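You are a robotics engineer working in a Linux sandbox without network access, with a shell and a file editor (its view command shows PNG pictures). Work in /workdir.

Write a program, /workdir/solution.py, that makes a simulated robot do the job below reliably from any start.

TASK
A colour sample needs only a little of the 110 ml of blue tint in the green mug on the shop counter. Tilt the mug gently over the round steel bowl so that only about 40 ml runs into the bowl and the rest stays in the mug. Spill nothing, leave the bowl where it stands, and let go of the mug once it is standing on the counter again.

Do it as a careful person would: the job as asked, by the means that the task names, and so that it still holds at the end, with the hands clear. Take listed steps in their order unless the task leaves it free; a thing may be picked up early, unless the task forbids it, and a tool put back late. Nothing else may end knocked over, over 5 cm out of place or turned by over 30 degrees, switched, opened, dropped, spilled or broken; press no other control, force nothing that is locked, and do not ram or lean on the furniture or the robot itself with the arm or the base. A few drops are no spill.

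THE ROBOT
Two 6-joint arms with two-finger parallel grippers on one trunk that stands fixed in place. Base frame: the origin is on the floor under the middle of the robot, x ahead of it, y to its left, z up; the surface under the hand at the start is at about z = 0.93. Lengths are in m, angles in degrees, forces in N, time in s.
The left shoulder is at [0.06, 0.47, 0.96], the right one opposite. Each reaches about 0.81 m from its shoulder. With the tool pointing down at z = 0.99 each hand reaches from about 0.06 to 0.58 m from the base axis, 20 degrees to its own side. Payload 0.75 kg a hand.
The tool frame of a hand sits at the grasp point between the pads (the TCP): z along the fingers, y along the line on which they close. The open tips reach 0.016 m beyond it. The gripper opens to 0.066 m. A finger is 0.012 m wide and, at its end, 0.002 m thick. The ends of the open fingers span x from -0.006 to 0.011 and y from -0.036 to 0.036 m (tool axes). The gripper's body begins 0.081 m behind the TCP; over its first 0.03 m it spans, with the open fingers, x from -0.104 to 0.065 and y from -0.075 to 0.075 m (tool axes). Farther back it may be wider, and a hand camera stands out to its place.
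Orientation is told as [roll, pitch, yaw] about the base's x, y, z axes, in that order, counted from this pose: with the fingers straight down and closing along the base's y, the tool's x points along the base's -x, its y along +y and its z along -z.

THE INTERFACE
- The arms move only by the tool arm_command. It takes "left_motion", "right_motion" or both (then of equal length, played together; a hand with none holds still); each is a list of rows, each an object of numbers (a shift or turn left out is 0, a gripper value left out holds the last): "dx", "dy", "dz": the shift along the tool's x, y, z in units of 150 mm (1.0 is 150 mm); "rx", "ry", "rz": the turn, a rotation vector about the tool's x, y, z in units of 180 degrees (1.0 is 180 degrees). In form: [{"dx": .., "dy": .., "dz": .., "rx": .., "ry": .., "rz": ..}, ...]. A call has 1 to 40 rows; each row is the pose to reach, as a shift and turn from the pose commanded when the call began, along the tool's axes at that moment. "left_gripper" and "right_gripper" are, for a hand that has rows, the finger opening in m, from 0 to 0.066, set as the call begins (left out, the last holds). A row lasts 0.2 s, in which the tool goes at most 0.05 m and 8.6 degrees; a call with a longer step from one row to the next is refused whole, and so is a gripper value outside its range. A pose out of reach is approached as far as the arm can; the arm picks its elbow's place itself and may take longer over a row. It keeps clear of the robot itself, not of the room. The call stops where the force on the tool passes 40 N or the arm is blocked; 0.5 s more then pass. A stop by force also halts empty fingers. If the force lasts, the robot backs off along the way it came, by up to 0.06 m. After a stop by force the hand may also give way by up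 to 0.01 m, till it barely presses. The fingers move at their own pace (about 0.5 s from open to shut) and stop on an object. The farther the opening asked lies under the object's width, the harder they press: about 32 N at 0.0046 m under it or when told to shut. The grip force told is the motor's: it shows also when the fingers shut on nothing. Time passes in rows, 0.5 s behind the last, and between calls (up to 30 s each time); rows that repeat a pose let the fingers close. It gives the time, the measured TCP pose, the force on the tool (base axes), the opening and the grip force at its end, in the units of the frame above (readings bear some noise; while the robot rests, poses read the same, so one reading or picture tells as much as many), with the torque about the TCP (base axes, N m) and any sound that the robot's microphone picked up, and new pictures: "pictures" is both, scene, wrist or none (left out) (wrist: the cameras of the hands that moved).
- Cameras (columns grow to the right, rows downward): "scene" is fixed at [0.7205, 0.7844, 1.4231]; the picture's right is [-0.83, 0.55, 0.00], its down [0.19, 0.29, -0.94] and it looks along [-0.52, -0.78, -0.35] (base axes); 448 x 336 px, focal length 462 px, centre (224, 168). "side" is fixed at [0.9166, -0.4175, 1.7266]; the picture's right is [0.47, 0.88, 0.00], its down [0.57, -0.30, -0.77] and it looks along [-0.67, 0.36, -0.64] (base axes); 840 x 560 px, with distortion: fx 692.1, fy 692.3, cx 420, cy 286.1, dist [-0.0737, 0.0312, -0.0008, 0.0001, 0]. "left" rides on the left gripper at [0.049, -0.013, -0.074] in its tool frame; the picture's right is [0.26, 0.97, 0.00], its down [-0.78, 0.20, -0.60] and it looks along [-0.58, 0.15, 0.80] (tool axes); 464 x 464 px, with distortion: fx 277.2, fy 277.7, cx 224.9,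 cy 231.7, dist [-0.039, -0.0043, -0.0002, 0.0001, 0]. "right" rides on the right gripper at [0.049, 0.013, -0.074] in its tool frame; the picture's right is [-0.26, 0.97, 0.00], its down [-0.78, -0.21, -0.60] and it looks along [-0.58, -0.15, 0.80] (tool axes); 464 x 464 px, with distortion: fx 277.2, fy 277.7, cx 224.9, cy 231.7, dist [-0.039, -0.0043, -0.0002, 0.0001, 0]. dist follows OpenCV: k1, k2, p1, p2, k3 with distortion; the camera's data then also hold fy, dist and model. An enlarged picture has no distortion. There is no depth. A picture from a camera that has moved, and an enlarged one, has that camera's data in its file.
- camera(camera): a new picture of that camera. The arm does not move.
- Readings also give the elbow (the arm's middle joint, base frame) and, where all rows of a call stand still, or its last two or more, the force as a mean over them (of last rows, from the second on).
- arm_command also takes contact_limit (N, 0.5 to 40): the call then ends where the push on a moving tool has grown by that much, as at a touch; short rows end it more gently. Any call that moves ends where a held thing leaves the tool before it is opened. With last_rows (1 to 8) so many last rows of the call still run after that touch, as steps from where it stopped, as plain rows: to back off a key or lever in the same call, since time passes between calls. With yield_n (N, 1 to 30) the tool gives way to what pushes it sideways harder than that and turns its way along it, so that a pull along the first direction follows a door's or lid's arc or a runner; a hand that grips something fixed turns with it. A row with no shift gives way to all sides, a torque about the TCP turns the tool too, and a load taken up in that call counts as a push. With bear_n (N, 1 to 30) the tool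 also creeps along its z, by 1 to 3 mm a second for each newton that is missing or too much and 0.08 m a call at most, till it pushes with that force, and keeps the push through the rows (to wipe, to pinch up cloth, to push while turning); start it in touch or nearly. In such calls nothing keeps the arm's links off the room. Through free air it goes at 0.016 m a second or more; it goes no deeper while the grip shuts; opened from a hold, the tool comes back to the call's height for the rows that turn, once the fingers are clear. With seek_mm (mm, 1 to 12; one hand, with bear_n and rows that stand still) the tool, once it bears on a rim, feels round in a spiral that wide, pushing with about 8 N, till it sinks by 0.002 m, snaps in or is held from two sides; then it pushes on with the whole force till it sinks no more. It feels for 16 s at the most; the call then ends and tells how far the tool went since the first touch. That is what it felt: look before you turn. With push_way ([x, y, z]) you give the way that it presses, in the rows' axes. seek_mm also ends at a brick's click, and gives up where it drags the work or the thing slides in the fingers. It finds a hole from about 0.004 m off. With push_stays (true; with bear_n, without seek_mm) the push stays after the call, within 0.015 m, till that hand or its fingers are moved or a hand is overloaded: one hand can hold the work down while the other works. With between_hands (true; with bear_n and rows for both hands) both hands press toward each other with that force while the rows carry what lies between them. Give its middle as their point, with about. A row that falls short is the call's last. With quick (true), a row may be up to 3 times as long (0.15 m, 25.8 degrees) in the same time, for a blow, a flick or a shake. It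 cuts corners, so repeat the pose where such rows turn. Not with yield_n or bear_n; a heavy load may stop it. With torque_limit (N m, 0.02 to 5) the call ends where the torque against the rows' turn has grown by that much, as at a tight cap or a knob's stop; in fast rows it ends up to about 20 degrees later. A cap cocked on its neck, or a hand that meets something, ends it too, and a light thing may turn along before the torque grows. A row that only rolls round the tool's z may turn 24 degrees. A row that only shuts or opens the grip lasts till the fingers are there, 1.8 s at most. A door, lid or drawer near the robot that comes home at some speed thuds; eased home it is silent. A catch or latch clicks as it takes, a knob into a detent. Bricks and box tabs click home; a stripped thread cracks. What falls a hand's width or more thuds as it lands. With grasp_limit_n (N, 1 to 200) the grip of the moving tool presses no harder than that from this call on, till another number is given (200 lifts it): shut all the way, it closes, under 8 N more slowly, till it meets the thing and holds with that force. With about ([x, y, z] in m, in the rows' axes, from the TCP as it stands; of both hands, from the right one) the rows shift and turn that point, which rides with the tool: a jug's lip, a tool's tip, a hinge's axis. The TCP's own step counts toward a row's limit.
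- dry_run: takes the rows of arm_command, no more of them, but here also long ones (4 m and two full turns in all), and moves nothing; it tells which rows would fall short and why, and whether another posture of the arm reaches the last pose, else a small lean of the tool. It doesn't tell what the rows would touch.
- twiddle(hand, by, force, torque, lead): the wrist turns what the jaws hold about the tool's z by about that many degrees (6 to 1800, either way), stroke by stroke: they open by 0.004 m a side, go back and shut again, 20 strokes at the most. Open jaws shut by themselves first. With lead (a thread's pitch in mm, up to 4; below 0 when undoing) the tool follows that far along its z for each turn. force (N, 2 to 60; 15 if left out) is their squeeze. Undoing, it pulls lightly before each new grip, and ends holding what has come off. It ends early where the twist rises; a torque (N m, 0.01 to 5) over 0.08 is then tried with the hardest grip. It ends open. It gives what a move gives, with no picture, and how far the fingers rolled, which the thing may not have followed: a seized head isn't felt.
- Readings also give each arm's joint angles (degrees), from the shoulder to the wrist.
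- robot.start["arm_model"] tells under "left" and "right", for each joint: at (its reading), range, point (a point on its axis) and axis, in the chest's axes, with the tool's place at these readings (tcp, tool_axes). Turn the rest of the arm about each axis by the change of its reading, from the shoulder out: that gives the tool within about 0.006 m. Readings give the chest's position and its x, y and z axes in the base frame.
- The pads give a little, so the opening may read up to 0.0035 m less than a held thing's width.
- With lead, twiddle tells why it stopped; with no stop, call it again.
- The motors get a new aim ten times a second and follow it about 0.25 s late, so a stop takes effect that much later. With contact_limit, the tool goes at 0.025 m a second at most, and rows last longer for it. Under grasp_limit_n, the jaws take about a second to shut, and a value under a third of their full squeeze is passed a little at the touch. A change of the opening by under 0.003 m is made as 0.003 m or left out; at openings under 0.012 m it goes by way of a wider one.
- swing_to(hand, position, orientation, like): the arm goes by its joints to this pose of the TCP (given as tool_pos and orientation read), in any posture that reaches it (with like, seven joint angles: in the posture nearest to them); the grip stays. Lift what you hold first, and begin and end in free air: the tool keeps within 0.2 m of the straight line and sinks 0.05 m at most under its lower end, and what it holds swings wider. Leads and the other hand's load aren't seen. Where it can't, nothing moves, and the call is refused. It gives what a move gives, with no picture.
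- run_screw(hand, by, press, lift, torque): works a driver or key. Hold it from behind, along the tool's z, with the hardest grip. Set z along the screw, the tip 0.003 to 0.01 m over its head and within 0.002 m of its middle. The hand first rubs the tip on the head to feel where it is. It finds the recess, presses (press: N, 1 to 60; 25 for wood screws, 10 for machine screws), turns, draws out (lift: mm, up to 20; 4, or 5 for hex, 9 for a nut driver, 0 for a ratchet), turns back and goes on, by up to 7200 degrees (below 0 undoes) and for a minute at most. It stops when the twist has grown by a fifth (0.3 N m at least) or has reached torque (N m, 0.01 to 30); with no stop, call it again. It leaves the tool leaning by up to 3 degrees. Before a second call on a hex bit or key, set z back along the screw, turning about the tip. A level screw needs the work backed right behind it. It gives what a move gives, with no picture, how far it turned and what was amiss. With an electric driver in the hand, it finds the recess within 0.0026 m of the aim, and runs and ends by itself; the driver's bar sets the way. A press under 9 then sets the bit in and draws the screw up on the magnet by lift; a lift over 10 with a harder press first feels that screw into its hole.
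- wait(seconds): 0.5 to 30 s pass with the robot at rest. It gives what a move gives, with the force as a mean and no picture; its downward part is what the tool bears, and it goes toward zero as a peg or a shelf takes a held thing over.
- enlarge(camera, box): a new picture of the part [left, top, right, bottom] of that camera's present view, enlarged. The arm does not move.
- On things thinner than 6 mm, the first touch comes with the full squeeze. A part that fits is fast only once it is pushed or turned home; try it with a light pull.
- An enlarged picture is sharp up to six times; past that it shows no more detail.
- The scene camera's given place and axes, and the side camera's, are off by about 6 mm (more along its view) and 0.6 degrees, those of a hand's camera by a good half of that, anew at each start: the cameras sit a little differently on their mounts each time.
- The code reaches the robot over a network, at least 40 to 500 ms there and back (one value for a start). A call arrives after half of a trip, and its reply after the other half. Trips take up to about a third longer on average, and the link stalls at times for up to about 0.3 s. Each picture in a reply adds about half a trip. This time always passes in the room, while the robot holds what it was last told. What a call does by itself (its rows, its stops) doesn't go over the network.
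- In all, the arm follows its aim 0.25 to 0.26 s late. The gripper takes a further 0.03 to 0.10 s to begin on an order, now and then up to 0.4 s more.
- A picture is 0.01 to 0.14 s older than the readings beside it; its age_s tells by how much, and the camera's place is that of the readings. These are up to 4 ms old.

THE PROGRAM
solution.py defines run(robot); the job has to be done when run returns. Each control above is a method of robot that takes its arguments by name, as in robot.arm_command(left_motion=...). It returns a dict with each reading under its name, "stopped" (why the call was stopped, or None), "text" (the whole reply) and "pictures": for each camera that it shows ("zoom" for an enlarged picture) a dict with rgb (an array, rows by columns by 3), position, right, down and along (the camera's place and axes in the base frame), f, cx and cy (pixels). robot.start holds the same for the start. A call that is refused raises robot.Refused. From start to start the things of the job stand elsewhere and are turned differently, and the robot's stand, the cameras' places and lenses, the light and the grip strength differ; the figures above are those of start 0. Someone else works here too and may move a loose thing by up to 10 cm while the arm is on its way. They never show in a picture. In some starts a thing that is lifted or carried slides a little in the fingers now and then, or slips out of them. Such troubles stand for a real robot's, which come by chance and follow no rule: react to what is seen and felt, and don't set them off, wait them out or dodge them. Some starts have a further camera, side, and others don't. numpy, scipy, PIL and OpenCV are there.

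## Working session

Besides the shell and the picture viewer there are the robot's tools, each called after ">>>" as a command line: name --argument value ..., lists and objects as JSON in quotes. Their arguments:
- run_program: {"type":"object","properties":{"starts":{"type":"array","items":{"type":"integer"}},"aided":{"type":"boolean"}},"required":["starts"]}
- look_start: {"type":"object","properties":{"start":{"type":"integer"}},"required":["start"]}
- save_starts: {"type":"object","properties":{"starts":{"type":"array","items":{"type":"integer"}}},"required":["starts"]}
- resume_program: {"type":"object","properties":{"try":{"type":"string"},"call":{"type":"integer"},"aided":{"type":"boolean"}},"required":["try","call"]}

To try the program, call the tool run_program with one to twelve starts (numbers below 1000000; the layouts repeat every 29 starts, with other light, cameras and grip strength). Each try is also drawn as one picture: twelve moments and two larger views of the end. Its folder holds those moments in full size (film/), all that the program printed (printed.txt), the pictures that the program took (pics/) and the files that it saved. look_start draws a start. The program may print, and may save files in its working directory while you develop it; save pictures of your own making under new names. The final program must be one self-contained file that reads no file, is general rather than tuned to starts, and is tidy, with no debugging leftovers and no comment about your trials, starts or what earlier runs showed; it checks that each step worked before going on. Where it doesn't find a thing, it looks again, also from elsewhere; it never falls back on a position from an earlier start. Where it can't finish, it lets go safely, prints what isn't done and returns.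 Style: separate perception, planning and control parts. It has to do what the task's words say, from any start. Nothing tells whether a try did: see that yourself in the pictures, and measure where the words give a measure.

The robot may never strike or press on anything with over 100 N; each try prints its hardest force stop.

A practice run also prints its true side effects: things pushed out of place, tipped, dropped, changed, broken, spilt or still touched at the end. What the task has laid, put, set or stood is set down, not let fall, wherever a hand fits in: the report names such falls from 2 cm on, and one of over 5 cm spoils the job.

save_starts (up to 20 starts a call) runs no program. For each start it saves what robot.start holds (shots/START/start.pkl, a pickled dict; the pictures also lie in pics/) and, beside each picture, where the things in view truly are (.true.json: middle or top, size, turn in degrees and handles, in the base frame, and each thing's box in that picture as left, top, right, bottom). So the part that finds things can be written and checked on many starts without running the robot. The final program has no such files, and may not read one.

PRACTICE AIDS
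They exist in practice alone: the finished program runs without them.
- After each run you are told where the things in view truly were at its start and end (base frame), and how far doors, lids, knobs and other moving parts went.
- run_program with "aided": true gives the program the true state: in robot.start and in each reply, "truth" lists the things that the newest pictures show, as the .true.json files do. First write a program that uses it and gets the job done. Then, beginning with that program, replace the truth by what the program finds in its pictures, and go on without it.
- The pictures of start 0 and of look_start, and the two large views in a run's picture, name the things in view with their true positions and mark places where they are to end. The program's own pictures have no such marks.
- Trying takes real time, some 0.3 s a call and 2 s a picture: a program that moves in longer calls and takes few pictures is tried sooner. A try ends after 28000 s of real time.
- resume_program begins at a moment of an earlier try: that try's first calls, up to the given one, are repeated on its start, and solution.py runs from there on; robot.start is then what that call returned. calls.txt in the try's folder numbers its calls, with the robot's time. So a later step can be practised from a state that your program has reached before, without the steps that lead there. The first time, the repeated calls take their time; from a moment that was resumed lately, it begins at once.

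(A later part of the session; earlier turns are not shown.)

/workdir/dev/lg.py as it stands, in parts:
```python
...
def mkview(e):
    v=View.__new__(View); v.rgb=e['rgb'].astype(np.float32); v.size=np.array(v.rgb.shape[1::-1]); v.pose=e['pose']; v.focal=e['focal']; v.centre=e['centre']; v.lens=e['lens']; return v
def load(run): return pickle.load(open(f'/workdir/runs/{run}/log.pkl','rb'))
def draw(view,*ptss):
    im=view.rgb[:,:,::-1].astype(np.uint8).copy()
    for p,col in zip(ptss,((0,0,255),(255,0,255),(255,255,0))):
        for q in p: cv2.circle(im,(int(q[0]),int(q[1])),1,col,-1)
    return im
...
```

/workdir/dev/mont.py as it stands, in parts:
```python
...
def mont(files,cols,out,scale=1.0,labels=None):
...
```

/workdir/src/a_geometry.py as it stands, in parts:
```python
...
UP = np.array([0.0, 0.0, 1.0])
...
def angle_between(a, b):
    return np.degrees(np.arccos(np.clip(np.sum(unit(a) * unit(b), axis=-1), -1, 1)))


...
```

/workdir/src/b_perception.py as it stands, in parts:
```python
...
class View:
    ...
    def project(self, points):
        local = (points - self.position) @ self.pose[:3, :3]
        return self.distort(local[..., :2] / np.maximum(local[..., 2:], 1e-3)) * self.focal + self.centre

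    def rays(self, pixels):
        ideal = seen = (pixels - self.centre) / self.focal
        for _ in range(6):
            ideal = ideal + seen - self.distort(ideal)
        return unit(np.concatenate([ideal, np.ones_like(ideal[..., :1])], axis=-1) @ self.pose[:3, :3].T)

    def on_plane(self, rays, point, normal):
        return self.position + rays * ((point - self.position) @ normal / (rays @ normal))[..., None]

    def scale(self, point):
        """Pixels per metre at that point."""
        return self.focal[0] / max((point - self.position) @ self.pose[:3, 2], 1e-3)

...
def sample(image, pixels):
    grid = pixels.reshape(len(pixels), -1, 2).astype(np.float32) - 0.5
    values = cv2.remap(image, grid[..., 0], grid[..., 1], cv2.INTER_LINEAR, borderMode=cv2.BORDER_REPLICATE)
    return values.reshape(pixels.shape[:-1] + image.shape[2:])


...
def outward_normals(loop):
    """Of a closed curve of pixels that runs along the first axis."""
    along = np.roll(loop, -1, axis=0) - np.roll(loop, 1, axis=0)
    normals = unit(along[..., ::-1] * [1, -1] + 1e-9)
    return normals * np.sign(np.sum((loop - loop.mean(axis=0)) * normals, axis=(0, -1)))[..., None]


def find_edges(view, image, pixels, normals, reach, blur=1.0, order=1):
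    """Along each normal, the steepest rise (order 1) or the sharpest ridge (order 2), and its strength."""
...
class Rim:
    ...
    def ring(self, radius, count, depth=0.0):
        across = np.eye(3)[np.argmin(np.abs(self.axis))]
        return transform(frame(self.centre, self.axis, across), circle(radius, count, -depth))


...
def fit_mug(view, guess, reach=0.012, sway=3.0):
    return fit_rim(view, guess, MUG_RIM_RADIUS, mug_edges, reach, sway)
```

```bash
cd /workdir; cat src/d_control.py; cat dev/cfg.py dev/e6.py; cat dev/lg.py; cat dev/fit0.py
```

```text
# --------------------------------------------------------------------------
# Control
# --------------------------------------------------------------------------

JOINT_FRICTION = np.array([0.2, 0.6, 0.35, 0.25, 0.25, 0.25])    # degrees by which each joint sticks
BRISK, STEADY, GENTLE = (0.03, 6.0), (0.014, 3.5), (0.006, 1.0)  # metres and degrees a row
WIDE_OPEN, WALL_OPENING = 0.066, 0.04


def straight(start, goal, count=12):
    share = np.linspace(0, 1, count)[:, None]
    spin = Rotation.from_matrix(goal[:3, :3] @ start[:3, :3].T).as_rotvec()
    poses = shift((1 - share) * start[:3, 3] + share * goal[:3, 3])
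    poses[:, :3, :3] = Rotation.from_rotvec(share * spin).as_matrix() @ start[:3, :3]
    return poses


def resample(path, knots, at):
    return np.column_stack([np.interp(at, knots, column) for column in path.T])


class Hand:
    """An arm with its gripper and camera.  Its aim leads the wanted pose by the soft joints' sag and friction."""

    def __init__(self, robot, side):
        self.robot, self.side = robot, side
        self.arm = Kinematics(robot.start, side)
        self.reading = robot.start
        self.aim = self.joints
        self.drift = np.zeros(6)
        self.camera = View(robot.start["pictures"][side])
        self.mount = np.linalg.inv(self.pose) @ self.camera.pose
        self.mount_error = None

    @property
    def pose(self):
        return pose_from_reading(self.reading, self.side)

    @property
    def joints(self):
        return self.arm.joints(self.pose)

    @property
    def opening(self):
        return self.reading[self.side + "_width"]

    def play(self, aims, opening=None):
        steps = np.linalg.inv(self.arm.pose(self.aim)) @ self.arm.pose(aims)
        rows = np.hstack([steps[:, :3, 3] / 0.15, Rotation.from_matrix(steps[:, :3, :3]).as_rotvec() / np.pi])
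        order = {self.side + "_motion": [dict(zip(("dx", "dy", "dz", "rx", "ry", "rz"), row)) for row in rows.tolist()]}
        if opening is not None:
            order[self.side + "_gripper"] = opening
        self.reading = self.robot.arm_command(**order)
        self.aim = aims[-1]
        if self.reading["stopped"]:
            self.aim, self.drift = self.joints, np.zeros(6)
            raise Trouble(f"the {self.side} arm was stopped: {self.reading['stopped']}")

    def track(self, path, pace, opening=None, longest=16, unload=False):
        """Follow a path of joint angles in pieces, each with a soft start and end and a fresh measure of the sag."""
        poses = self.arm.pose(path)
        turns = Rotation.from_matrix(poses[:-1, :3, :3]).inv() * Rotation.from_matrix(poses[1:, :3, :3])
        rows = np.maximum(np.linalg.norm(np.diff(poses[:, :3, 3], axis=0), axis=1) / pace[0],
                          np.degrees(turns.magnitude()) / pace[1])
        knots = np.concatenate([[0], np.cumsum(rows + 1e-6)])
        ends = np.linspace(0, knots[-1], int(knots[-1] / longest) + 2)
        for begin, end in zip(ends, ends[1:]):
            count = int(end - begin) + (12 if unload else 4)
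            speed = np.minimum(np.minimum(np.arange(1, count + 1), np.arange(count, 0, -1)), 3)
            share = np.concatenate([[0], np.cumsum(speed) / speed.sum()])
            wanted = resample(path, knots, begin + share * (end - begin))
            wanted += (self.joints - wanted[0]) * (1 - share[:, None])
            sag = self.aim - self.joints - JOINT_FRICTION * self.drift
            aims = []
            for before, joints, done in zip(wanted, wanted[1:], share[1:]):
                self.drift = np.clip(self.drift + (joints - before) / 0.15, -1, 1)
                aims.append(joints + sag * (1 - done * unload) + JOINT_FRICTION * self.drift)
            self.play(np.array(aims), opening)

    def follow(self, poses, pace, **options):
        self.track(np.unwrap(self.arm.joints(poses), period=360, axis=0), pace, **options)

    def move(self, pose, pace=STEADY, **options):
        self.follow(straight(self.pose, pose), pace, **options)

    def swing(self, pose, **options):
        """Go through free air by the joints."""
        self.track(np.linspace(self.joints, self.arm.joints(pose), 20), BRISK, longest=34, **options)

    def grip(self, opening):
        self.play(np.tile(self.aim, (5, 1)), opening)

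    def corrected(self, picture):
        view = View(picture)
        if self.mount_error is not None:
            view.pose = view.pose @ shift(self.mount_error)
        return view

    def look(self):
        """The camera's whole picture.  The first one that shows the fingers well tells how the camera is mounted."""
        picture = self.robot.camera(camera=self.side)["pictures"][self.side]
        if self.mount_error is None:
            self.mount_error = camera_offset(View(picture), self.pose, self.opening)
        return self.corrected(picture)

    def look_closely(self, points):
        """An enlarged picture that shows these points, as far as they are in view."""
        self.camera.pose = self.pose @ self.mount
        if self.mount_error is not None:
            self.camera.pose = self.camera.pose @ shift(self.mount_error)
        pixels = self.camera.project(points)
        low = np.clip(pixels.min(axis=0), 0, self.camera.size - 40)
        high = np.clip(pixels.max(axis=0), low + 40, self.camera.size)
        box = [int(value) for value in (*low, *high)]
        return self.corrected(self.robot.enlarge(camera=self.side, box=box)["pictures"]["zoom"])
CFG={6: (0.367, 0.26, 35, 0.017, 165, 78, False), 10: (0.345, 0.227, 35, 0.017, 135, 81, False), 14: (0.348, 0.364, 45, 0.013, 150, 102, False), 15: (0.437, 0.279, 35, 0.017, 150, 75, True), 5: (0.404, 0.392, 30, 0.019, 150, 75, False)}

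import pickle
np.set_printoptions(precision=3, suppress=True, linewidth=170)
def run(robot):
    global GRIP_LEAN,GRIP_DEPTH
    log=[]; L,R=Hand(robot,'left'),Hand(robot,'right')
    T=robot.start['truth']; T=T['things'] if isinstance(T,dict) else T
    m=[t for t in T if t['name']=='mug'][0]; b=[t for t in T if 'bowl' in t['name']][0]
    c=np.r_[m['centre'][:2],1.025]-0.019*level(m['yaw']); bowl=np.r_[b['centre'][:2],1.0]; handle=m['yaw']
    key=min(CFG,key=lambda k:abs(CFG[k][0]-m['centre'][0])+abs(CFG[k][1]-m['centre'][1])); _,_,GRIP_LEAN,GRIP_DEPTH,opp,top,real=CFG[key]
    def rec(tag,h,v,rim=None):
        t=[t for t in robot.last_truth if t['name']=='mug']
        log.append(dict(tag=tag,rgb=v.rgb.astype(np.uint8),pose=v.pose,focal=v.focal,centre=v.centre,lens=v.lens,tool=h.pose,truth=t,rim=rim and (rim.centre,rim.axis),w=h.opening,side=h.side,t=h.reading['time_s'])); pickle.dump(log,open('log.pkl','wb'))
        s=''
        if rim:
            M=frame(rim.centre,rim.axis,h.pose[:3,3]-rim.centre); G=np.linalg.inv(M)@h.pose
            s='sup %.2f tilt %.1f tcp %s toolz %s'%(rim.support,angle_between(rim.axis,UP),(G[:3,3]*1e3).round(1),np.degrees(np.arcsin(G[:2,2])).round(1))
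        print(tag,s,'true',t and t[0]['tilt'],'w',h.opening,'F',round(np.linalg.norm(h.reading[h.side+'_ft_force'])),'q',h.joints.round())
        if tag=='postobl': print('.\n'*25)
    oc,oe=robot.camera,robot.enlarge
    class P:
        start=robot.start; arm_command=staticmethod(robot.arm_command)
        def camera(s,**k): r=oc(**k); robot.last_truth=r['truth']; return r
        def enlarge(s,**k): r=oe(**k); robot.last_truth=r['truth']; return r
    L.robot=R.robot=P()
    for h in (L,R):
        h.swing(lookout(h.arm,bowl+[0,.03,.04])); rec('lookout',h,h.look()); print(h.mount_error)
        rec('lo_bowl',h,h.look_closely(Rim(bowl,UP).ring(0.11,12)))
    def see(tag,rim,reach=0.012,sway=3,pad=0.046):
        v=L.look_closely(rim.ring(pad,12)); r=fit_mug(v,rim,reach,sway); rec(tag,L,v,r); return r
    target=bowl
    if not real:
        target=np.r_[c[0]+.01,c[1]-.16,1.] if c[1]-bowl[1]>.3 else np.r_[c[0]-.03,c[1]+.16,1.]
    tilts=np.array([40.,55,68,min(top,84)]); G=wall_grip(L.arm); lip=opp
    best=[]
    for sc,az in zip(grasp_scores(L.arm,c,bowl),AZIMUTHS):
        hold=Hold(G,wrap(handle-az))
        if sc<0 or abs(hold.handle)<HANDLE_GAP or abs(wrap(hold.handle-lip))<HANDLE_GAP: continue
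        mg=L.arm.margin(pouring(Stance(lip,AZIMUTHS[:,None]),tilts,hold,target)@G)
        for k in np.argsort(-mg)[:3]:
            stn=Stance(lip,AZIMUTHS[k]); m2,_=carry(L.arm,hold,standing(c+LIFT*UP,az),pouring(stn,tilts[0],hold,target),target)
            best.append((min(sc,mg[k],m2),az,AZIMUTHS[k]))
    sc,az,eta=max(best); print('plan',sc,az,eta); stn=Stance(lip,eta)
    def inspect(tag,c):
        top_view=standing(c,az)@shift([-0.03,0,0.12])@G
        L.swing(top_view); r=see(tag+'top',Rim(c,UP),0.03,0.3,0.09)
        L.move(standing(r.centre,az)@shift([0.02,0,0.085])@G); r=see(tag+'obl',r,0.015,3,0.055)
        return r
    rim=inspect('pre',c)
    L.move(frame(rim.centre,rim.axis,level(az))@shift(HOVER*UP)@G,opening=WALL_OPENING); rim=see('hover',rim)
    for k in range(3):
        want=frame(rim.centre,rim.axis,level(az))@G
        if k and np.linalg.norm(want[:3,3]-L.pose[:3,3])<0.0025: break
        L.move(want,(0.01,2)); rim=see('down',rim)
    ground=rim
    L.grip(0.0); rim=see('shut',rim,0.012,6); inhand=rim.moved(np.linalg.inv(L.pose))
    up=shift(LIFT*UP)@L.pose; L.move(up,GENTLE); L.move(up,GENTLE)
    def held(tag,reach=0.006,sway=4):
        nonlocal inhand
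        r=see(tag,inhand.moved(L.pose),reach,sway)
        if r.support>.2: inhand=r.moved(np.linalg.inv(L.pose))
        M=frame(inhand.centre,inhand.axis,-inhand.centre); return Hold(np.linalg.inv(M),wrap(handle-az))
    hold=held('lift',0.012,8)
    home=frame(ground.centre,ground.axis,level(az))
    L.move(shift(LIFT*UP)@home@hold.tool,GENTLE); hold=held('level')
    mg,path=carry(L.arm,hold,L.pose@np.linalg.inv(hold.tool),pouring(stn,40.,hold,target),target); print('carry',mg)
    L.follow(path@hold.tool,STEADY,longest=10); L.move(path[-1]@hold.tool,GENTLE); hold=held('th40'); th0=40
    rec('monitor',R,R.look_closely(np.vstack([Rim(target,UP).ring(0.1,12),Rim(target+.13*UP,UP).ring(0.08,12)])))
    for th in [50,56]+list(range(60,top+1,3 if top<90 else 6))+[top,top-4,56,40]:
        L.follow(pouring(stn,np.linspace(th0,th,8),hold,target)@hold.tool,(0.006,1.5 if th<58 else 0.6)); th0=th
        robot.wait(seconds=1.5); h2=held('th%d'%th)
        if th==top: rec('monitor',R,R.look_closely(np.vstack([Rim(target,UP).ring(0.1,12),Rim(target+.13*UP,UP).ring(0.08,12)])))
    hold=h2
    mg,path=carry(L.arm,hold,L.pose@np.linalg.inv(hold.tool),shift(LIFT*UP)@home,target)
    L.follow(path@hold.tool,STEADY,longest=10); L.move(path[-1]@hold.tool,GENTLE); hold=held('back')
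    L.move(shift(0.008*UP)@home@hold.tool,GENTLE); L.move(shift(-0.003*UP)@home@hold.tool,GENTLE,unload=True); held('set')
    L.grip(WALL_OPENING); rim=see('open',inhand.moved(L.pose))
    L.move(shift(HOVER*UP)@L.pose,(0.01,2)); rim=see('hover2',rim); L.grip(WIDE_OPEN)
    inspect('post',rim.centre)
import pickle,time,sys
exec(open('/workdir/src/a_geometry.py').read()+open('/workdir/src/b_perception.py').read())
np.set_printoptions(precision=3, suppress=True, linewidth=190)
from mont import mont
def mkview(e):
    v=View.__new__(View); v.rgb=e['rgb'].astype(np.float32); v.size=np.array(v.rgb.shape[1::-1]); v.pose=e['pose']; v.focal=e['focal']; v.centre=e['centre']; v.lens=e['lens']; return v
def load(run): return pickle.load(open(f'/workdir/runs/{run}/log.pkl','rb'))
def draw(view,*ptss):
    im=view.rgb[:,:,::-1].astype(np.uint8).copy()
    for p,col in zip(ptss,((0,0,255),(255,0,255),(255,255,0))):
        for q in p: cv2.circle(im,(int(q[0]),int(q[1])),1,col,-1)
    return im
if __name__=='__main__':
    log=load(sys.argv[1]); idx=[int(a) for a in sys.argv[4:]] or range(len(log))
    mont([draw(mkview(log[i])) for i in idx],int(sys.argv[2]),'/workdir/dev/m1.png',float(sys.argv[3]),[f"{i} {log[i]['tag']}" for i in idx])
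from xlib import *
from scipy.optimize import least_squares
from scipy.ndimage import gaussian_filter1d
class View:
    def __init__(s,p):
        s.rgb=np.asarray(p['rgb'],np.float32); s.pos=np.array(p['position'],float)
        s.axes=np.array([p['right'],p['down'],p['along']],float)
        u,_,vt=np.linalg.svd(s.axes); s.axes=u@vt
        s.f=np.array([p['f'],p.get('fy') or p['f']]); s.c=np.array([p['cx'],p['cy']])
        d=p.get('dist'); s.k=np.zeros(5) if d is None else np.array(d,float)
    def _d(s,n):
        x,y=n[...,0],n[...,1]; r2=np.minimum(x*x+y*y,3); k1,k2,p1,p2,k3=s.k; g=1+r2*(k1+r2*(k2+r2*k3))
        return np.stack([x*g+2*p1*x*y+p2*(r2+2*x*x),y*g+p1*(r2+2*y*y)+2*p2*x*y],-1)
    def project(s,P):
        d=(P-s.pos)@s.axes.T; return s._d(d[...,:2]/np.maximum(d[...,2:],1e-3))*s.f+s.c
    def rays(s,uv):
        t=(uv-s.c)/s.f; n=t.copy()
        for _ in range(6): n=n+t-s._d(n)
        r=np.concatenate([n,np.ones_like(n[...,:1])],-1)@s.axes; return r/np.linalg.norm(r,axis=-1,keepdims=True)
    def sample(s,img,uv):
        uv=(uv-HALF).astype(np.float32); return cv2.remap(img,uv[...,0],uv[...,1],cv2.INTER_LINEAR,borderMode=cv2.BORDER_CONSTANT,borderValue=np.nan)
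HALF=0.0
def frame(a,ref=np.array([1.,0,0])):
    u=ref-a*(ref@a); u/=np.linalg.norm(u); return u,np.cross(a,u)
def ring(c,a,r,n,ref=np.array([1.,0,0])):
    u,v=frame(a,ref); t=np.linspace(0,2*np.pi,n,endpoint=False)[:,None]; return c+r*(np.cos(t)*u+np.sin(t)*v)
def tilted(a,w):
    u,v=frame(a,np.array([0,1.,0]) if abs(a[1])<.8 else np.array([1.,0,0])); b=a+w[0]*u+w[1]*v; return b/np.linalg.norm(b)
def steps(view,sig,uv,nrm,reach,sigma=1.0):
    t=np.arange(-reach-3,reach+3.01,0.5); prof=view.sample(sig,uv[:,None]+t[None,:,None]*nrm[:,None])
    g=np.nan_to_num(gaussian_filter1d(prof,sigma*2,axis=1,order=1)*2)[:,5:-5]; t=t[5:-5]
    k=np.clip(g.argmax(1),1,len(t)-2); i=np.arange(len(k)); a,b,c=g[i,k-1],g[i,k],g[i,k+1]
    off=t[k]+0.25*(a-c)/np.minimum(a-2*b+c,-1e-9); ok=(b>=a)&(b>=c)
    return uv+np.where(ok,off,0)[:,None]*nrm,np.where(ok,b,0)
def normals(uv):
    t=np.roll(uv,-1,0)-np.roll(uv,1,0); n=np.stack([t[:,1],-t[:,0]],1); n/=np.linalg.norm(n,axis=1,keepdims=True)
    return n*np.sign(((uv-uv.mean(0))*n).sum())
RB=0.0373; RI=0.035; DEEP=0.089
def fit_rim(view,c,a,sa=0.2,reaches=(40,14,5,2.5)):
    I=view.rgb; sig=I[...,1]-(I[...,0]+I[...,2])/2
    sig=sig/(cv2.GaussianBlur(I[...,1],(0,0),3)+25)
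    a0=a.copy(); x=np.r_[c,0,0]
    for reach in reaches:
        c,a=x[:3],tilted(a0,x[3:]); uv=view.project(ring(c,a,RB,240)); n=normals(uv)
        e,st=steps(view,sig,uv,n,reach)
        inner=view.sample(I,(e-2.5*n)[None])[0]
        with np.errstate(invalid='ignore'): ok=(st>0.03)&(inner.min(1)>0.65*inner.max(1))&(inner.max(1)>45)
        d=view.rays(e[ok]); px=view.f[0]/np.linalg.norm(c-view.pos)
        def res(x):
            c,a=x[:3],tilted(a0,x[3:]); X=view.pos+d*(((c-view.pos)@a)/(d@a))[:,None]
            return np.r_[(np.linalg.norm(X-c,axis=1)-RB)*px,x[3:]/sa*0.5]
        r=least_squares(res,x,loss='cauchy',f_scale=max(reach/8,0.3),x_scale=[.001]*3+[.02]*2); x=r.x
    good=np.abs(r.fun[:-2])<0.8
    return x[:3],tilted(a0,x[3:]),e[ok][good],r.fun[:-2][good].std()
_g=(np.arange(80)+.5)/40-1; _w=np.sqrt(1-_g**2); _w/=_w.sum()
def volume(h,slope): return np.pi*RI**2*1e6*(_w*np.maximum(0,DEEP+h+slope*RI*_g)).sum()
def on_wall(view,uv,c,a):
    d=view.rays(uv); o=view.pos-c; dp=d-np.outer(d@a,a); op=o-a*(o@a)
    A=(dp*dp).sum(1); B=dp@op; C=op@op-RI**2; t=(-B+np.sqrt(np.maximum(B*B-A*C,0)))/A
    return o+d*t[:,None]
def fit_liquid(view,c,a,sg=0.05,g0=Z):
    sig=np.log(view.rgb[...,:2].mean(2)+15); lin=view.rgb[...,:2].mean(2)
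    W=ring(np.zeros(3),a,RI,180); zs=-np.arange(0.001,0.09,0.0005)
    P=c+W[:,None]+zs[None,:,None]*a
    d=view.pos-P; s=((c-P)@a)/(d@a); vis=(np.linalg.norm(P+d*s[...,None]-c,axis=-1)<RI-0.001)&(((view.pos-P)*-W[:,None]).sum(-1)>0.012*RI)
    # coarse search over planes
    best=[]
    gx=cv2.Sobel(cv2.GaussianBlur(sig,(0,0),2),cv2.CV_32F,1,0)/8; gy=cv2.Sobel(cv2.GaussianBlur(sig,(0,0),2),cv2.CV_32F,0,1)/8
    U=view.project(P); GX,GY=np.nan_to_num(view.sample(gx,U))*vis,np.nan_to_num(view.sample(gy,U))*vis
    for w0 in np.linspace(-2,2,9)*sg:
        for w1 in np.linspace(-2,2,9)*sg:
            n=tilted(g0,[w0,w1]); z0=-(W@n)/(a@n); hs=-np.arange(0.0,0.12,0.0005)
            k=np.round((-(z0[:,None]+hs)-0.001)/0.0005).astype(int); inside=(k>=0)&(k<len(zs)); k=k.clip(0,len(zs)-1); i=np.arange(len(W))[:,None]
            uv=view.project(c+W[:,None]+(z0[:,None]+hs)[...,None]*a); t=np.roll(uv,-1,0)-np.roll(uv,1,0); L=np.linalg.norm(t,axis=-1)
            nx,ny=t[...,1]/L,-t[...,0]/L; sgn=np.sign(((uv-uv.mean(0))*np.stack([nx,ny],-1)).sum((0,2)))
            al=(GX[i,k]*nx+GY[i,k]*ny)*sgn; ac=np.abs(GX[i,k]*ny-GY[i,k]*nx)
            sc=(np.clip(al-3*ac,0,0.15)*inside).sum(0); j=sc.argmax(); best.append((sc[j],hs[j],w0,w1))
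    sc,*x=max(best); x=np.array(x)
    for reach in (5,3,2):
        n=tilted(g0,x[1:]); z=x[0]-(W@n)/(a@n); uv=view.project(c+W+z[:,None]*a); N=normals(uv)
        k=np.round((-z-0.001)/0.0005).astype(int); ok=(k>=0)&(k<len(zs)-16); ok&=vis[np.arange(len(W)),k.clip(0,len(zs)-1)]
        e,st=steps(view,lin,uv,N,reach); dark=view.sample(lin,(e-3*N)[None])[0]; light=view.sample(lin,(e+3*N)[None])[0]
        with np.errstate(invalid='ignore'): ok&=(st>3)&(dark<0.7*light)
        if ok.sum()<8: return None
        X=on_wall(view,e[ok],c,a); k=np.abs(((view.project(c+X+0.001*a)-e[ok])*N[ok]).sum(1))*1000
        def res(x):
            n=tilted(g0,x[1:]); return np.r_[((X@n)/(a@n)-x[0])*k,x[1:]/sg*0.5]
        r=least_squares(res,x,loss='cauchy',f_scale=0.4,x_scale=[.001,.02,.02]); x=r.x
    n=tilted(g0,x[1:]); th=np.arccos(a@n); good=np.abs(r.fun[:-2])<1
    return dict(h=x[0],n=n,tilt=np.degrees(th),V=volume(x[0],np.tan(th)),free=-(x[0]+RI*np.tan(th)),pts=e[ok][good],rms=r.fun[:-2][good].std(),sc=sc)
def draw(view,*ptss):
    im=cv2.resize(view.rgb[:,:,::-1].astype(np.uint8),None,fx=1,fy=1)
    for p,col in zip(ptss,((0,0,255),(255,0,255),(255,255,0))):
        for q in p: cv2.circle(im,(int(round(q[0])),int(round(q[1]))),1,col,-1)
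    return im
if __name__=='__main__':
    from mont import mont
    ims=[];lab=[]
    for st in (0,4,22):
        log=pickle.load(open(f'../runs/007_start{st}/log.pkl','rb')); m,y,b=mugbowl(log[0][1]['truth']); c=np.array([*m,1.025]); a=Z; held=None
        for tag,r in log:
            v=View(list(r['pictures'].values())[0])
            if held is not None: c,a=v.pos+v.axes.T@held[0],v.axes.T@held[1]
            t0=time.time(); c,a,pts,rms=fit_rim(v,c,a); t1=time.time(); L=fit_liquid(v,c,a); t2=time.time()
            cc=(v.axes@(c-v.pos),v.axes@a)
            if tag in('shut',) or held is not None: held=cc
            T=[t for t in r['truth'] if t['name']=='mug'][0]
            print(st,tag.ljust(8),'c',(cc[0]*1e3).round(1),'a',cc[1].round(3),'tilt %.1f'%np.degrees(np.arccos(a[2])),'true',T['tilt'],len(pts),'%.2f'%rms,'|',L and 'h %.1f tilt %.1f V %.1f free %.1f n %s %d %.2f'%(L['h']*1e3,L['tilt'],L['V'],L['free']*1e3,np.degrees(L['n'][:2]).round(1),len(L['pts']),L['rms']),'%.2f %.2f'%(t1-t0,t2-t1))
            if st==0 or tag=='th60': ims.append(draw(v,pts,L['pts'] if L else [])); lab.append(tag)
    mont(ims[:12],4,'m1.png',1,lab)
```

```bash
cd /workdir/dev; python3 lg.py 009_start6 6 0.65; python3 -c "
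import pickle
for r in ['008_start6','009_start6','009_start5','009_start14']:
    log=pickle.load(open(f'/workdir/runs/{r}/log.pkl','rb')); print(r,[(i,e['tag']) for i,e in enumerate(log)])
"; cat truth.py mont.py pe.py
```

```text
008_start6 [(0, 'lookout'), (1, 'lo_bowl'), (2, 'lookout'), (3, 'lo_bowl'), (4, 'pretop'), (5, 'preobl'), (6, 'hover'), (7, 'down'), (8, 'down'), (9, 'down'), (10, 'shut'), (11, 'lift'), (12, 'level'), (13, 'th40'), (14, 'monitor'), (15, 'th50'), (16, 'th56'), (17, 'th60'), (18, 'th63'), (19, 'th66'), (20, 'th69'), (21, 'th72'), (22, 'monitor'), (23, 'th72'), (24, 'monitor'), (25, 'th68'), (26, 'th56'), (27, 'th40'), (28, 'back'), (29, 'set'), (30, 'open'), (31, 'hover2'), (32, 'posttop'), (33, 'postobl')]
009_start6 [(0, 'lookout'), (1, 'lo_bowl'), (2, 'lookout'), (3, 'lo_bowl'), (4, 'pretop'), (5, 'preobl'), (6, 'hover'), (7, 'down'), (8, 'down'), (9, 'shut'), (10, 'lift'), (11, 'level'), (12, 'th40'), (13, 'monitor'), (14, 'th50'), (15, 'th56'), (16, 'th60'), (17, 'th63'), (18, 'th66'), (19, 'th69'), (20, 'th72'), (21, 'th75'), (22, 'th78'), (23, 'monitor'), (24, 'th78'), (25, 'monitor'), (26, 'th74'), (27, 'th56'), (28, 'th40'), (29, 'back'), (30, 'set'), (31, 'open'), (32, 'hover2'), (33, 'posttop'), (34, 'postobl')]
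009_start5 [(0, 'lookout'), (1, 'lo_bowl'), (2, 'lookout'), (3, 'lo_bowl'), (4, 'pretop'), (5, 'preobl'), (6, 'hover'), (7, 'down'), (8, 'down'), (9, 'shut'), (10, 'lift'), (11, 'level'), (12, 'th40'), (13, 'monitor'), (14, 'th50'), (15, 'th56'), (16, 'th60'), (17, 'th63'), (18, 'th66'), (19, 'th69'), (20, 'th72'), (21, 'th75'), (22, 'monitor'), (23, 'th75'), (24, 'monitor'), (25, 'th71'), (26, 'th56'), (27, 'th40'), (28, 'back'), (29, 'set'), (30, 'open'), (31, 'hover2'), (32, 'posttop'), (33, 'postobl')]
009_start14 [(0, 'lookout'), (1, 'lo_bowl'), (2, 'lookout'), (3, 'lo_bowl'), (4, 'pretop'), (5, 'preobl'), (6, 'hover'), (7, 'down'), (8, 'down'), (9, 'down'), (10, 'shut'), (11, 'lift'), (12, 'level'), (13, 'th40'), (14, 'monitor'), (15, 'th50'), (16, 'th56'), (17, 'th60'), (18, 'th66'), (19, 'th72'), (20, 'th78'), (21, 'th84'), (22, 'th90'), (23, 'th96'), (24, 'th102'), (25, 'monitor'), (26, 'th102'), (27, 'monitor'), (28, 'th98'), (29, 'th56'), (30, 'th40'), (31, 'back'), (32, 'set'), (33, 'open'), (34, 'hover2'), (35, 'posttop'), (36, 'postobl')]
import pickle,json,glob,numpy as np
def things(s):
    out=[]
    for f in sorted(glob.glob(f'/workdir/shots/{s}/pics/*.true.json')):
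        for t in json.load(open(f))['things']:
            if not any(t['name']==o['name'] and t['centre']==o['centre'] for o in out): out.append(t)
    return out
def start(s): return pickle.load(open(f'/workdir/shots/{s}/start.pkl','rb'))
def mugbowl(s):
    T=things(s); m=[t for t in T if t['name']=='mug'][0]; b=[t for t in T if 'bowl' in t['name']][0]
    y=np.radians(m['yaw']); return np.array(m['centre'][:2])-0.019*np.array([np.cos(y),np.sin(y)]),y,np.array(b['centre'][:2])
import sys,cv2,numpy as np
def mont(files,cols,out,scale=1.0,labels=None):
    ims=[cv2.imread(f) if isinstance(f,str) else f for f in files]
    h=max(i.shape[0] for i in ims); w=max(i.shape[1] for i in ims)
    rows=(len(ims)+cols-1)//cols
    M=np.zeros((rows*h,cols*w,3),np.uint8)
    for k,i in enumerate(ims):
        i=i.copy()
        t=labels[k] if labels else (files[k][-28:] if isinstance(files[k],str) else str(k))
        cv2.putText(i,t,(3,14),0,0.5,(0,0,0),3);cv2.putText(i,t,(3,14),0,0.5,(0,255,255),1)
        M[k//cols*h:k//cols*h+i.shape[0],k%cols*w:k%cols*w+i.shape[1]]=i
    if scale!=1: M=cv2.resize(M,None,fx=scale,fy=scale,interpolation=cv2.INTER_AREA if scale<1 else cv2.INTER_CUBIC)
    cv2.imwrite(out,M)
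if __name__=='__main__':
    mont(sys.argv[4:],int(sys.argv[2]),sys.argv[1],float(sys.argv[3]))
import time,sys
exec(open('../src/a_geometry.py').read()+open('../src/c_planning.py').read())
from truth import *
st=start(0); arms=[Kinematics(st,s) for s in ('left','right')]; names=dict(zip(arms,'LR'))
def clear(P,T):
    best=(9,'')
    for t in T:
        if t['name']=='mug' or t['centre'][2]<.9: continue
        c=np.array(t['centre']); h=np.array(t['size'])/2; d=(P.reshape(-1,3)-c)@turn('z',t['yaw'])[:3,:3]
        if 'cone' in t['name'] or 'bowl' in t['name']:
            r=h[0]*(1-.45*np.clip((d[:,2]+h[2])/(2*h[2]),0,1)*('cone' in t['name'])); g=np.hypot(np.maximum(np.hypot(d[:,0],d[:,1])-r,0),np.maximum(abs(d[:,2])-h[2],0))
        else: g=np.linalg.norm(np.maximum(abs(d)-h,0),axis=1)
        if 'bowl' not in t['name']: best=min(best,(round(g.min()*1e3),t['name'])) if best[0]!=9 or best[1] else (round(g.min()*1e3),t['name'])
    return best
tilts=np.array([42.,55,68,80])
for s in range(29):
    m,y,b=mugbowl(s); c=np.r_[m,1.025]; b=np.r_[b,1.0]; h=np.degrees(y); T=things(s); t0=time.time(); out=''
    P=[plan_direct(a,c,h,b,tilts) for a in arms]; p=max([p for p in P if p],key=lambda p:p.score,default=None)
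    out+='direct %s '%(p and '%s %.0f'%(names[p.arm],p.score))
    if not p or p.score<5:
        r=plan_relay(arms,c,h,b,tilts)
        if r:
            hold=Hold(wall_grip(r.arm),wrap(h-r.azimuth)); mg,path=carry(r.arm,hold,standing(c+LIFT*UP,r.azimuth),shift(LIFT*UP)@r.relay,b)
            path=np.concatenate([standing(c,r.azimuth)[None],path,r.relay[None]])
            out+='| relay %s %.0f az %.0f->%.0f to %s %s '%(names[r.arm],r.score,r.azimuth,bearing(r.relay[:3,0]),r.relay[:2,3].round(2),clear(transform(path,hold.points()),T))
            c=r.relay[:3,3]; h=bearing(r.relay[:3,0])+hold.handle
            P=[plan_direct(a,c,h,b,tilts) for a in arms]; p=max([p for p in P if p],key=lambda p:p.score,default=None)
        else: out+='| NO RELAY '
    if p:
        hold=Hold(wall_grip(p.arm),wrap(h-p.azimuth)); sc,stn=plan_pour(p.arm,hold,standing(c+LIFT*UP,p.azimuth),b,tilts)
        mg,path=carry(p.arm,hold,standing(c+LIFT*UP,p.azimuth),pouring(stn,tilts[0],hold,b),b)
        path=np.concatenate([standing(c,p.azimuth)[None],path,pouring(stn,tilts,hold,b)])
        out+='| %s %.0f az %.0f hd %.0f lip %.0f eta %.0f %s q %s %s'%(names[p.arm],p.score,p.azimuth,hold.handle,stn.lip,stn.heading,clear(transform(path,hold.points()),T),p.arm.joints(path[0]@hold.tool).round().astype(int),p.arm.joints(path[-2]@hold.tool).round().astype(int))
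    print(s,m.round(2),b[:2].round(2),out,'%.1fs'%(time.time()-t0))
```

View /workdir/dev/m1.png

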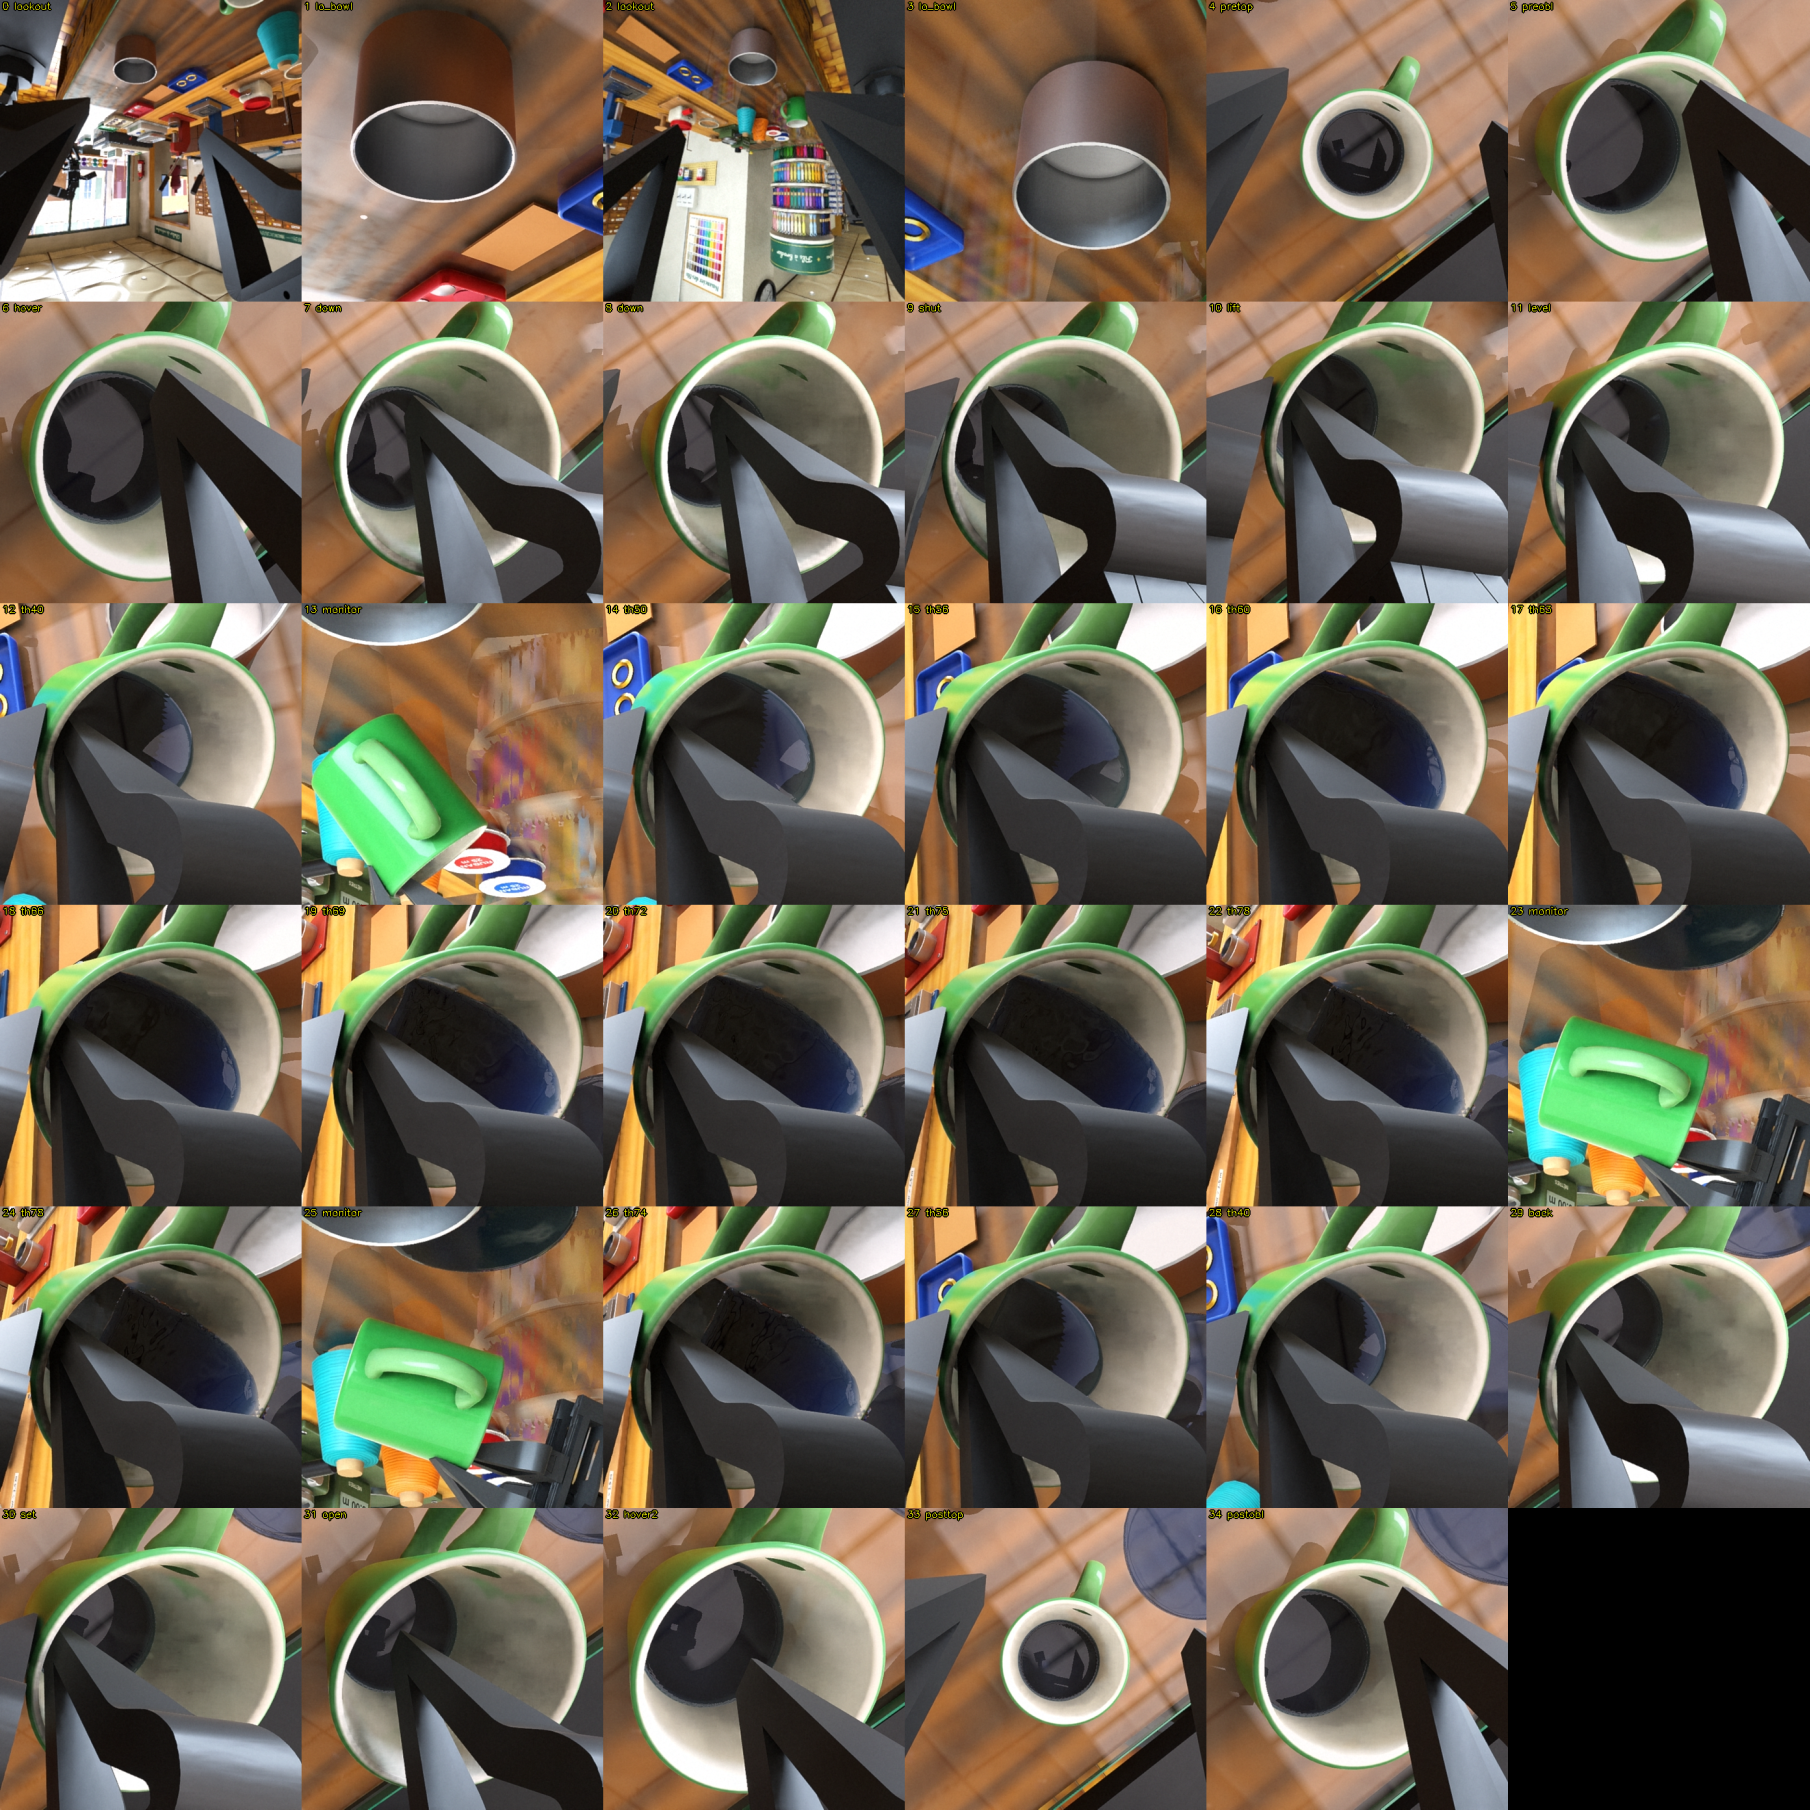

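```bash
cd /workdir/dev; cat > cal3.py <<'E'
from lg import *
# upright: fit tint edge as a coaxial circle (r, depth) per view and jointly with rim
def tint_pts(v,rim,r,d,reach):
    pix=v.project(rim.ring(r,180,d)); n=outward_normals(pix)
    lin=v.rgb[...,:2].mean(2)
    f,s=find_edges(v,lin,pix,n,reach)
    P=v.on_plane(v.rays(f),rim.centre,rim.axis); inside=np.linalg.norm(P-rim.centre,axis=1)<0.033
    dark=sample(lin,f-3*n); light=sample(lin,f+3*n)
    return f[inside&(s>4)&(dark<.65*light)]
ims=[];lab=[]
for run in ['008_start6','009_start6','009_start5','009_start14','009_start15','009_start10']:
    log=load(run)
    for e in log:
        if e['tag'] not in('pretop','preobl','hover','hover2','posttop','postobl','open') : continue
        v=mkview(e); rim=fit_mug(v,Rim(*e['rim']),0.003,0.3 if 'top' in e['tag'] else 3)
        best=max((len(tint_pts(v,rim,0.0328,d,2)),d) for d in np.arange(.05,.095,.001))
        x=np.array([.0328,best[1]])
        for reach in (4,2.5):
            p=tint_pts(v,rim,*x,reach); rays=v.rays(p)
            def res(x):
                c=rim.centre-x[1]*rim.axis
                return (np.linalg.norm(v.on_plane(rays,c,rim.axis)-c,axis=1)-x[0])*v.scale(c)
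            R=least_squares(res,x,loss='cauchy',f_scale=.4,x_scale=.001); x=R.x
        d0=least_squares(lambda y:res([.0328,y[0]]),[x[1]],loss='cauchy',f_scale=.4,x_scale=.001).x[0]
        print(run,e['tag'].ljust(8),'sup %.2f view %.0f dist %.0f tilt %.1f n %d r %.2f d %.2f  d(32.8) %.2f rms %.2f'%(rim.support,angle_between(v.position-rim.centre,rim.axis),np.linalg.norm(v.position-rim.centre)*1e3,angle_between(rim.axis,UP),len(p),x[0]*1e3,x[1]*1e3,d0*1e3,np.median(np.abs(R.fun))*1.48))
        if run in('009_start14','009_start5'): ims.append(draw(v,p)); lab.append(e['tag'])
mont(ims,5,'m1.png',.8,lab)
E
python3 cal3.py
```

```text
008_start6 pretop   sup 0.98 view 6 dist 183 tilt 0.6 n 180 r 33.42 d 58.37  d(32.8) 54.79 rms 0.14
008_start6 preobl   sup 0.64 view 23 dist 167 tilt 2.3 n 71 r 32.41 d 60.40  d(32.8) 61.58 rms 0.68
008_start6 hover    sup 0.64 view 22 dist 136 tilt 2.2 n 52 r 33.06 d 61.97  d(32.8) 60.91 rms 0.58
008_start6 open     sup 0.53 view 34 dist 101 tilt 2.0 n 24 r 32.50 d 61.99  d(32.8) 62.72 rms 0.30
008_start6 hover2   sup 0.65 view 24 dist 147 tilt 2.6 n 52 r 32.18 d 62.53  d(32.8) 65.01 rms 0.51
008_start6 posttop  sup 1.00 view 7 dist 189 tilt 0.7 n 180 r 32.90 d 57.91  d(32.8) 57.36 rms 0.35
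008_start6 postobl  sup 0.64 view 23 dist 169 tilt 2.3 n 75 r 31.75 d 61.09  d(32.8) 63.67 rms 0.80
009_start6 pretop   sup 0.99 view 6 dist 185 tilt 0.6 n 180 r 33.14 d 56.32  d(32.8) 54.30 rms 0.16
009_start6 preobl   sup 0.64 view 22 dist 170 tilt 2.2 n 98 r 32.37 d 59.35  d(32.8) 60.71 rms 0.96
009_start6 hover    sup 0.64 view 20 dist 140 tilt 2.5 n 75 r 32.76 d 60.26  d(32.8) 60.36 rms 1.53
009_start6 open     sup 0.67 view 37 dist 92 tilt 2.1 n 65 r 31.45 d 67.95  d(32.8) 70.82 rms 0.87
009_start6 hover2   sup 0.79 view 26 dist 135 tilt 2.5 n 88 r 31.20 d 66.65  d(32.8) 70.77 rms 1.00
009_start6 posttop  sup 1.00 view 5 dist 195 tilt 0.5 n 180 r 32.68 d 66.61  d(32.8) 67.47 rms 0.10
009_start6 postobl  sup 0.64 view 22 dist 172 tilt 2.1 n 94 r 31.49 d 69.65  d(32.8) 72.59 rms 1.10
009_start5 pretop   sup 0.88 view 5 dist 175 tilt 0.5 n 114 r 37.09 d 101.26  d(32.8) 75.64 rms 0.84
009_start5 preobl   sup 0.75 view 29 dist 163 tilt 4.8 n 71 r 32.08 d 60.62  d(32.8) 62.16 rms 0.58
009_start5 hover    sup 0.73 view 22 dist 129 tilt 4.9 n 49 r 32.50 d 62.92  d(32.8) 63.91 rms 0.47
009_start5 open     sup 0.42 view 43 dist 75 tilt 4.9 n 38 r 32.58 d 66.63  d(32.8) 67.08 rms 1.09
009_start5 hover2   sup 0.80 view 27 dist 122 tilt 4.3 n 73 r 32.23 d 64.49  d(32.8) 65.75 rms 0.45
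009_start5 posttop  sup 0.90 view 4 dist 180 tilt 0.4 n 108 r 42.17 d 143.01  d(32.8) 82.41 rms 0.68
009_start5 postobl  sup 0.76 view 27 dist 166 tilt 4.9 n 64 r 32.40 d 64.46  d(32.8) 65.32 rms 0.28
009_start14 pretop   sup 1.00 view 6 dist 182 tilt 0.7 n 104 r 32.69 d 57.67  d(32.8) 58.33 rms 1.13
009_start14 preobl   sup 0.66 view 21 dist 168 tilt 2.7 n 90 r 34.39 d 67.31  d(32.8) 63.29 rms 0.20
009_start14 hover    sup 0.64 view 20 dist 143 tilt 1.9 n 42 r 33.46 d 64.78  d(32.8) 62.31 rms 0.15
009_start14 open     sup 0.77 view 30 dist 85 tilt 3.0 n 32 r 34.63 d 88.51  d(32.8) 82.25 rms 0.23
009_start14 hover2   sup 0.80 view 16 dist 135 tilt 4.1 n 24 r 33.28 d 96.74  d(32.8) 93.83 rms 0.55
009_start14 posttop  sup 1.00 view 6 dist 192 tilt 0.7 n 69 r 31.62 d 52.65  d(32.8) 60.43 rms 1.12
009_start14 postobl  sup 0.66 view 20 dist 169 tilt 3.2 n 23 r 35.45 d 94.88  d(32.8) 82.65 rms 0.23
009_start15 pretop   sup 1.00 view 7 dist 179 tilt 0.6 n 180 r 29.36 d 29.47  d(32.8) 46.45 rms 0.48
009_start15 preobl   sup 0.76 view 20 dist 161 tilt 2.7 n 49 r 32.20 d 62.92  d(32.8) 65.61 rms 1.25
009_start15 hover    sup 0.72 view 19 dist 142 tilt 2.9 n 44 r 32.02 d 50.80  d(32.8) 56.35 rms 1.12
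009_start10 pretop   sup 1.00 view 6 dist 190 tilt 0.6 n 179 r 31.98 d 45.88  d(32.8) 49.55 rms 1.49
009_start10 preobl   sup 0.75 view 23 dist 153 tilt 1.6 n 64 r 32.68 d 58.28  d(32.8) 58.67 rms 0.65
009_start10 hover    sup 0.68 view 22 dist 121 tilt 2.0 n 58 r 33.38 d 59.62  d(32.8) 57.89 rms 0.65
```

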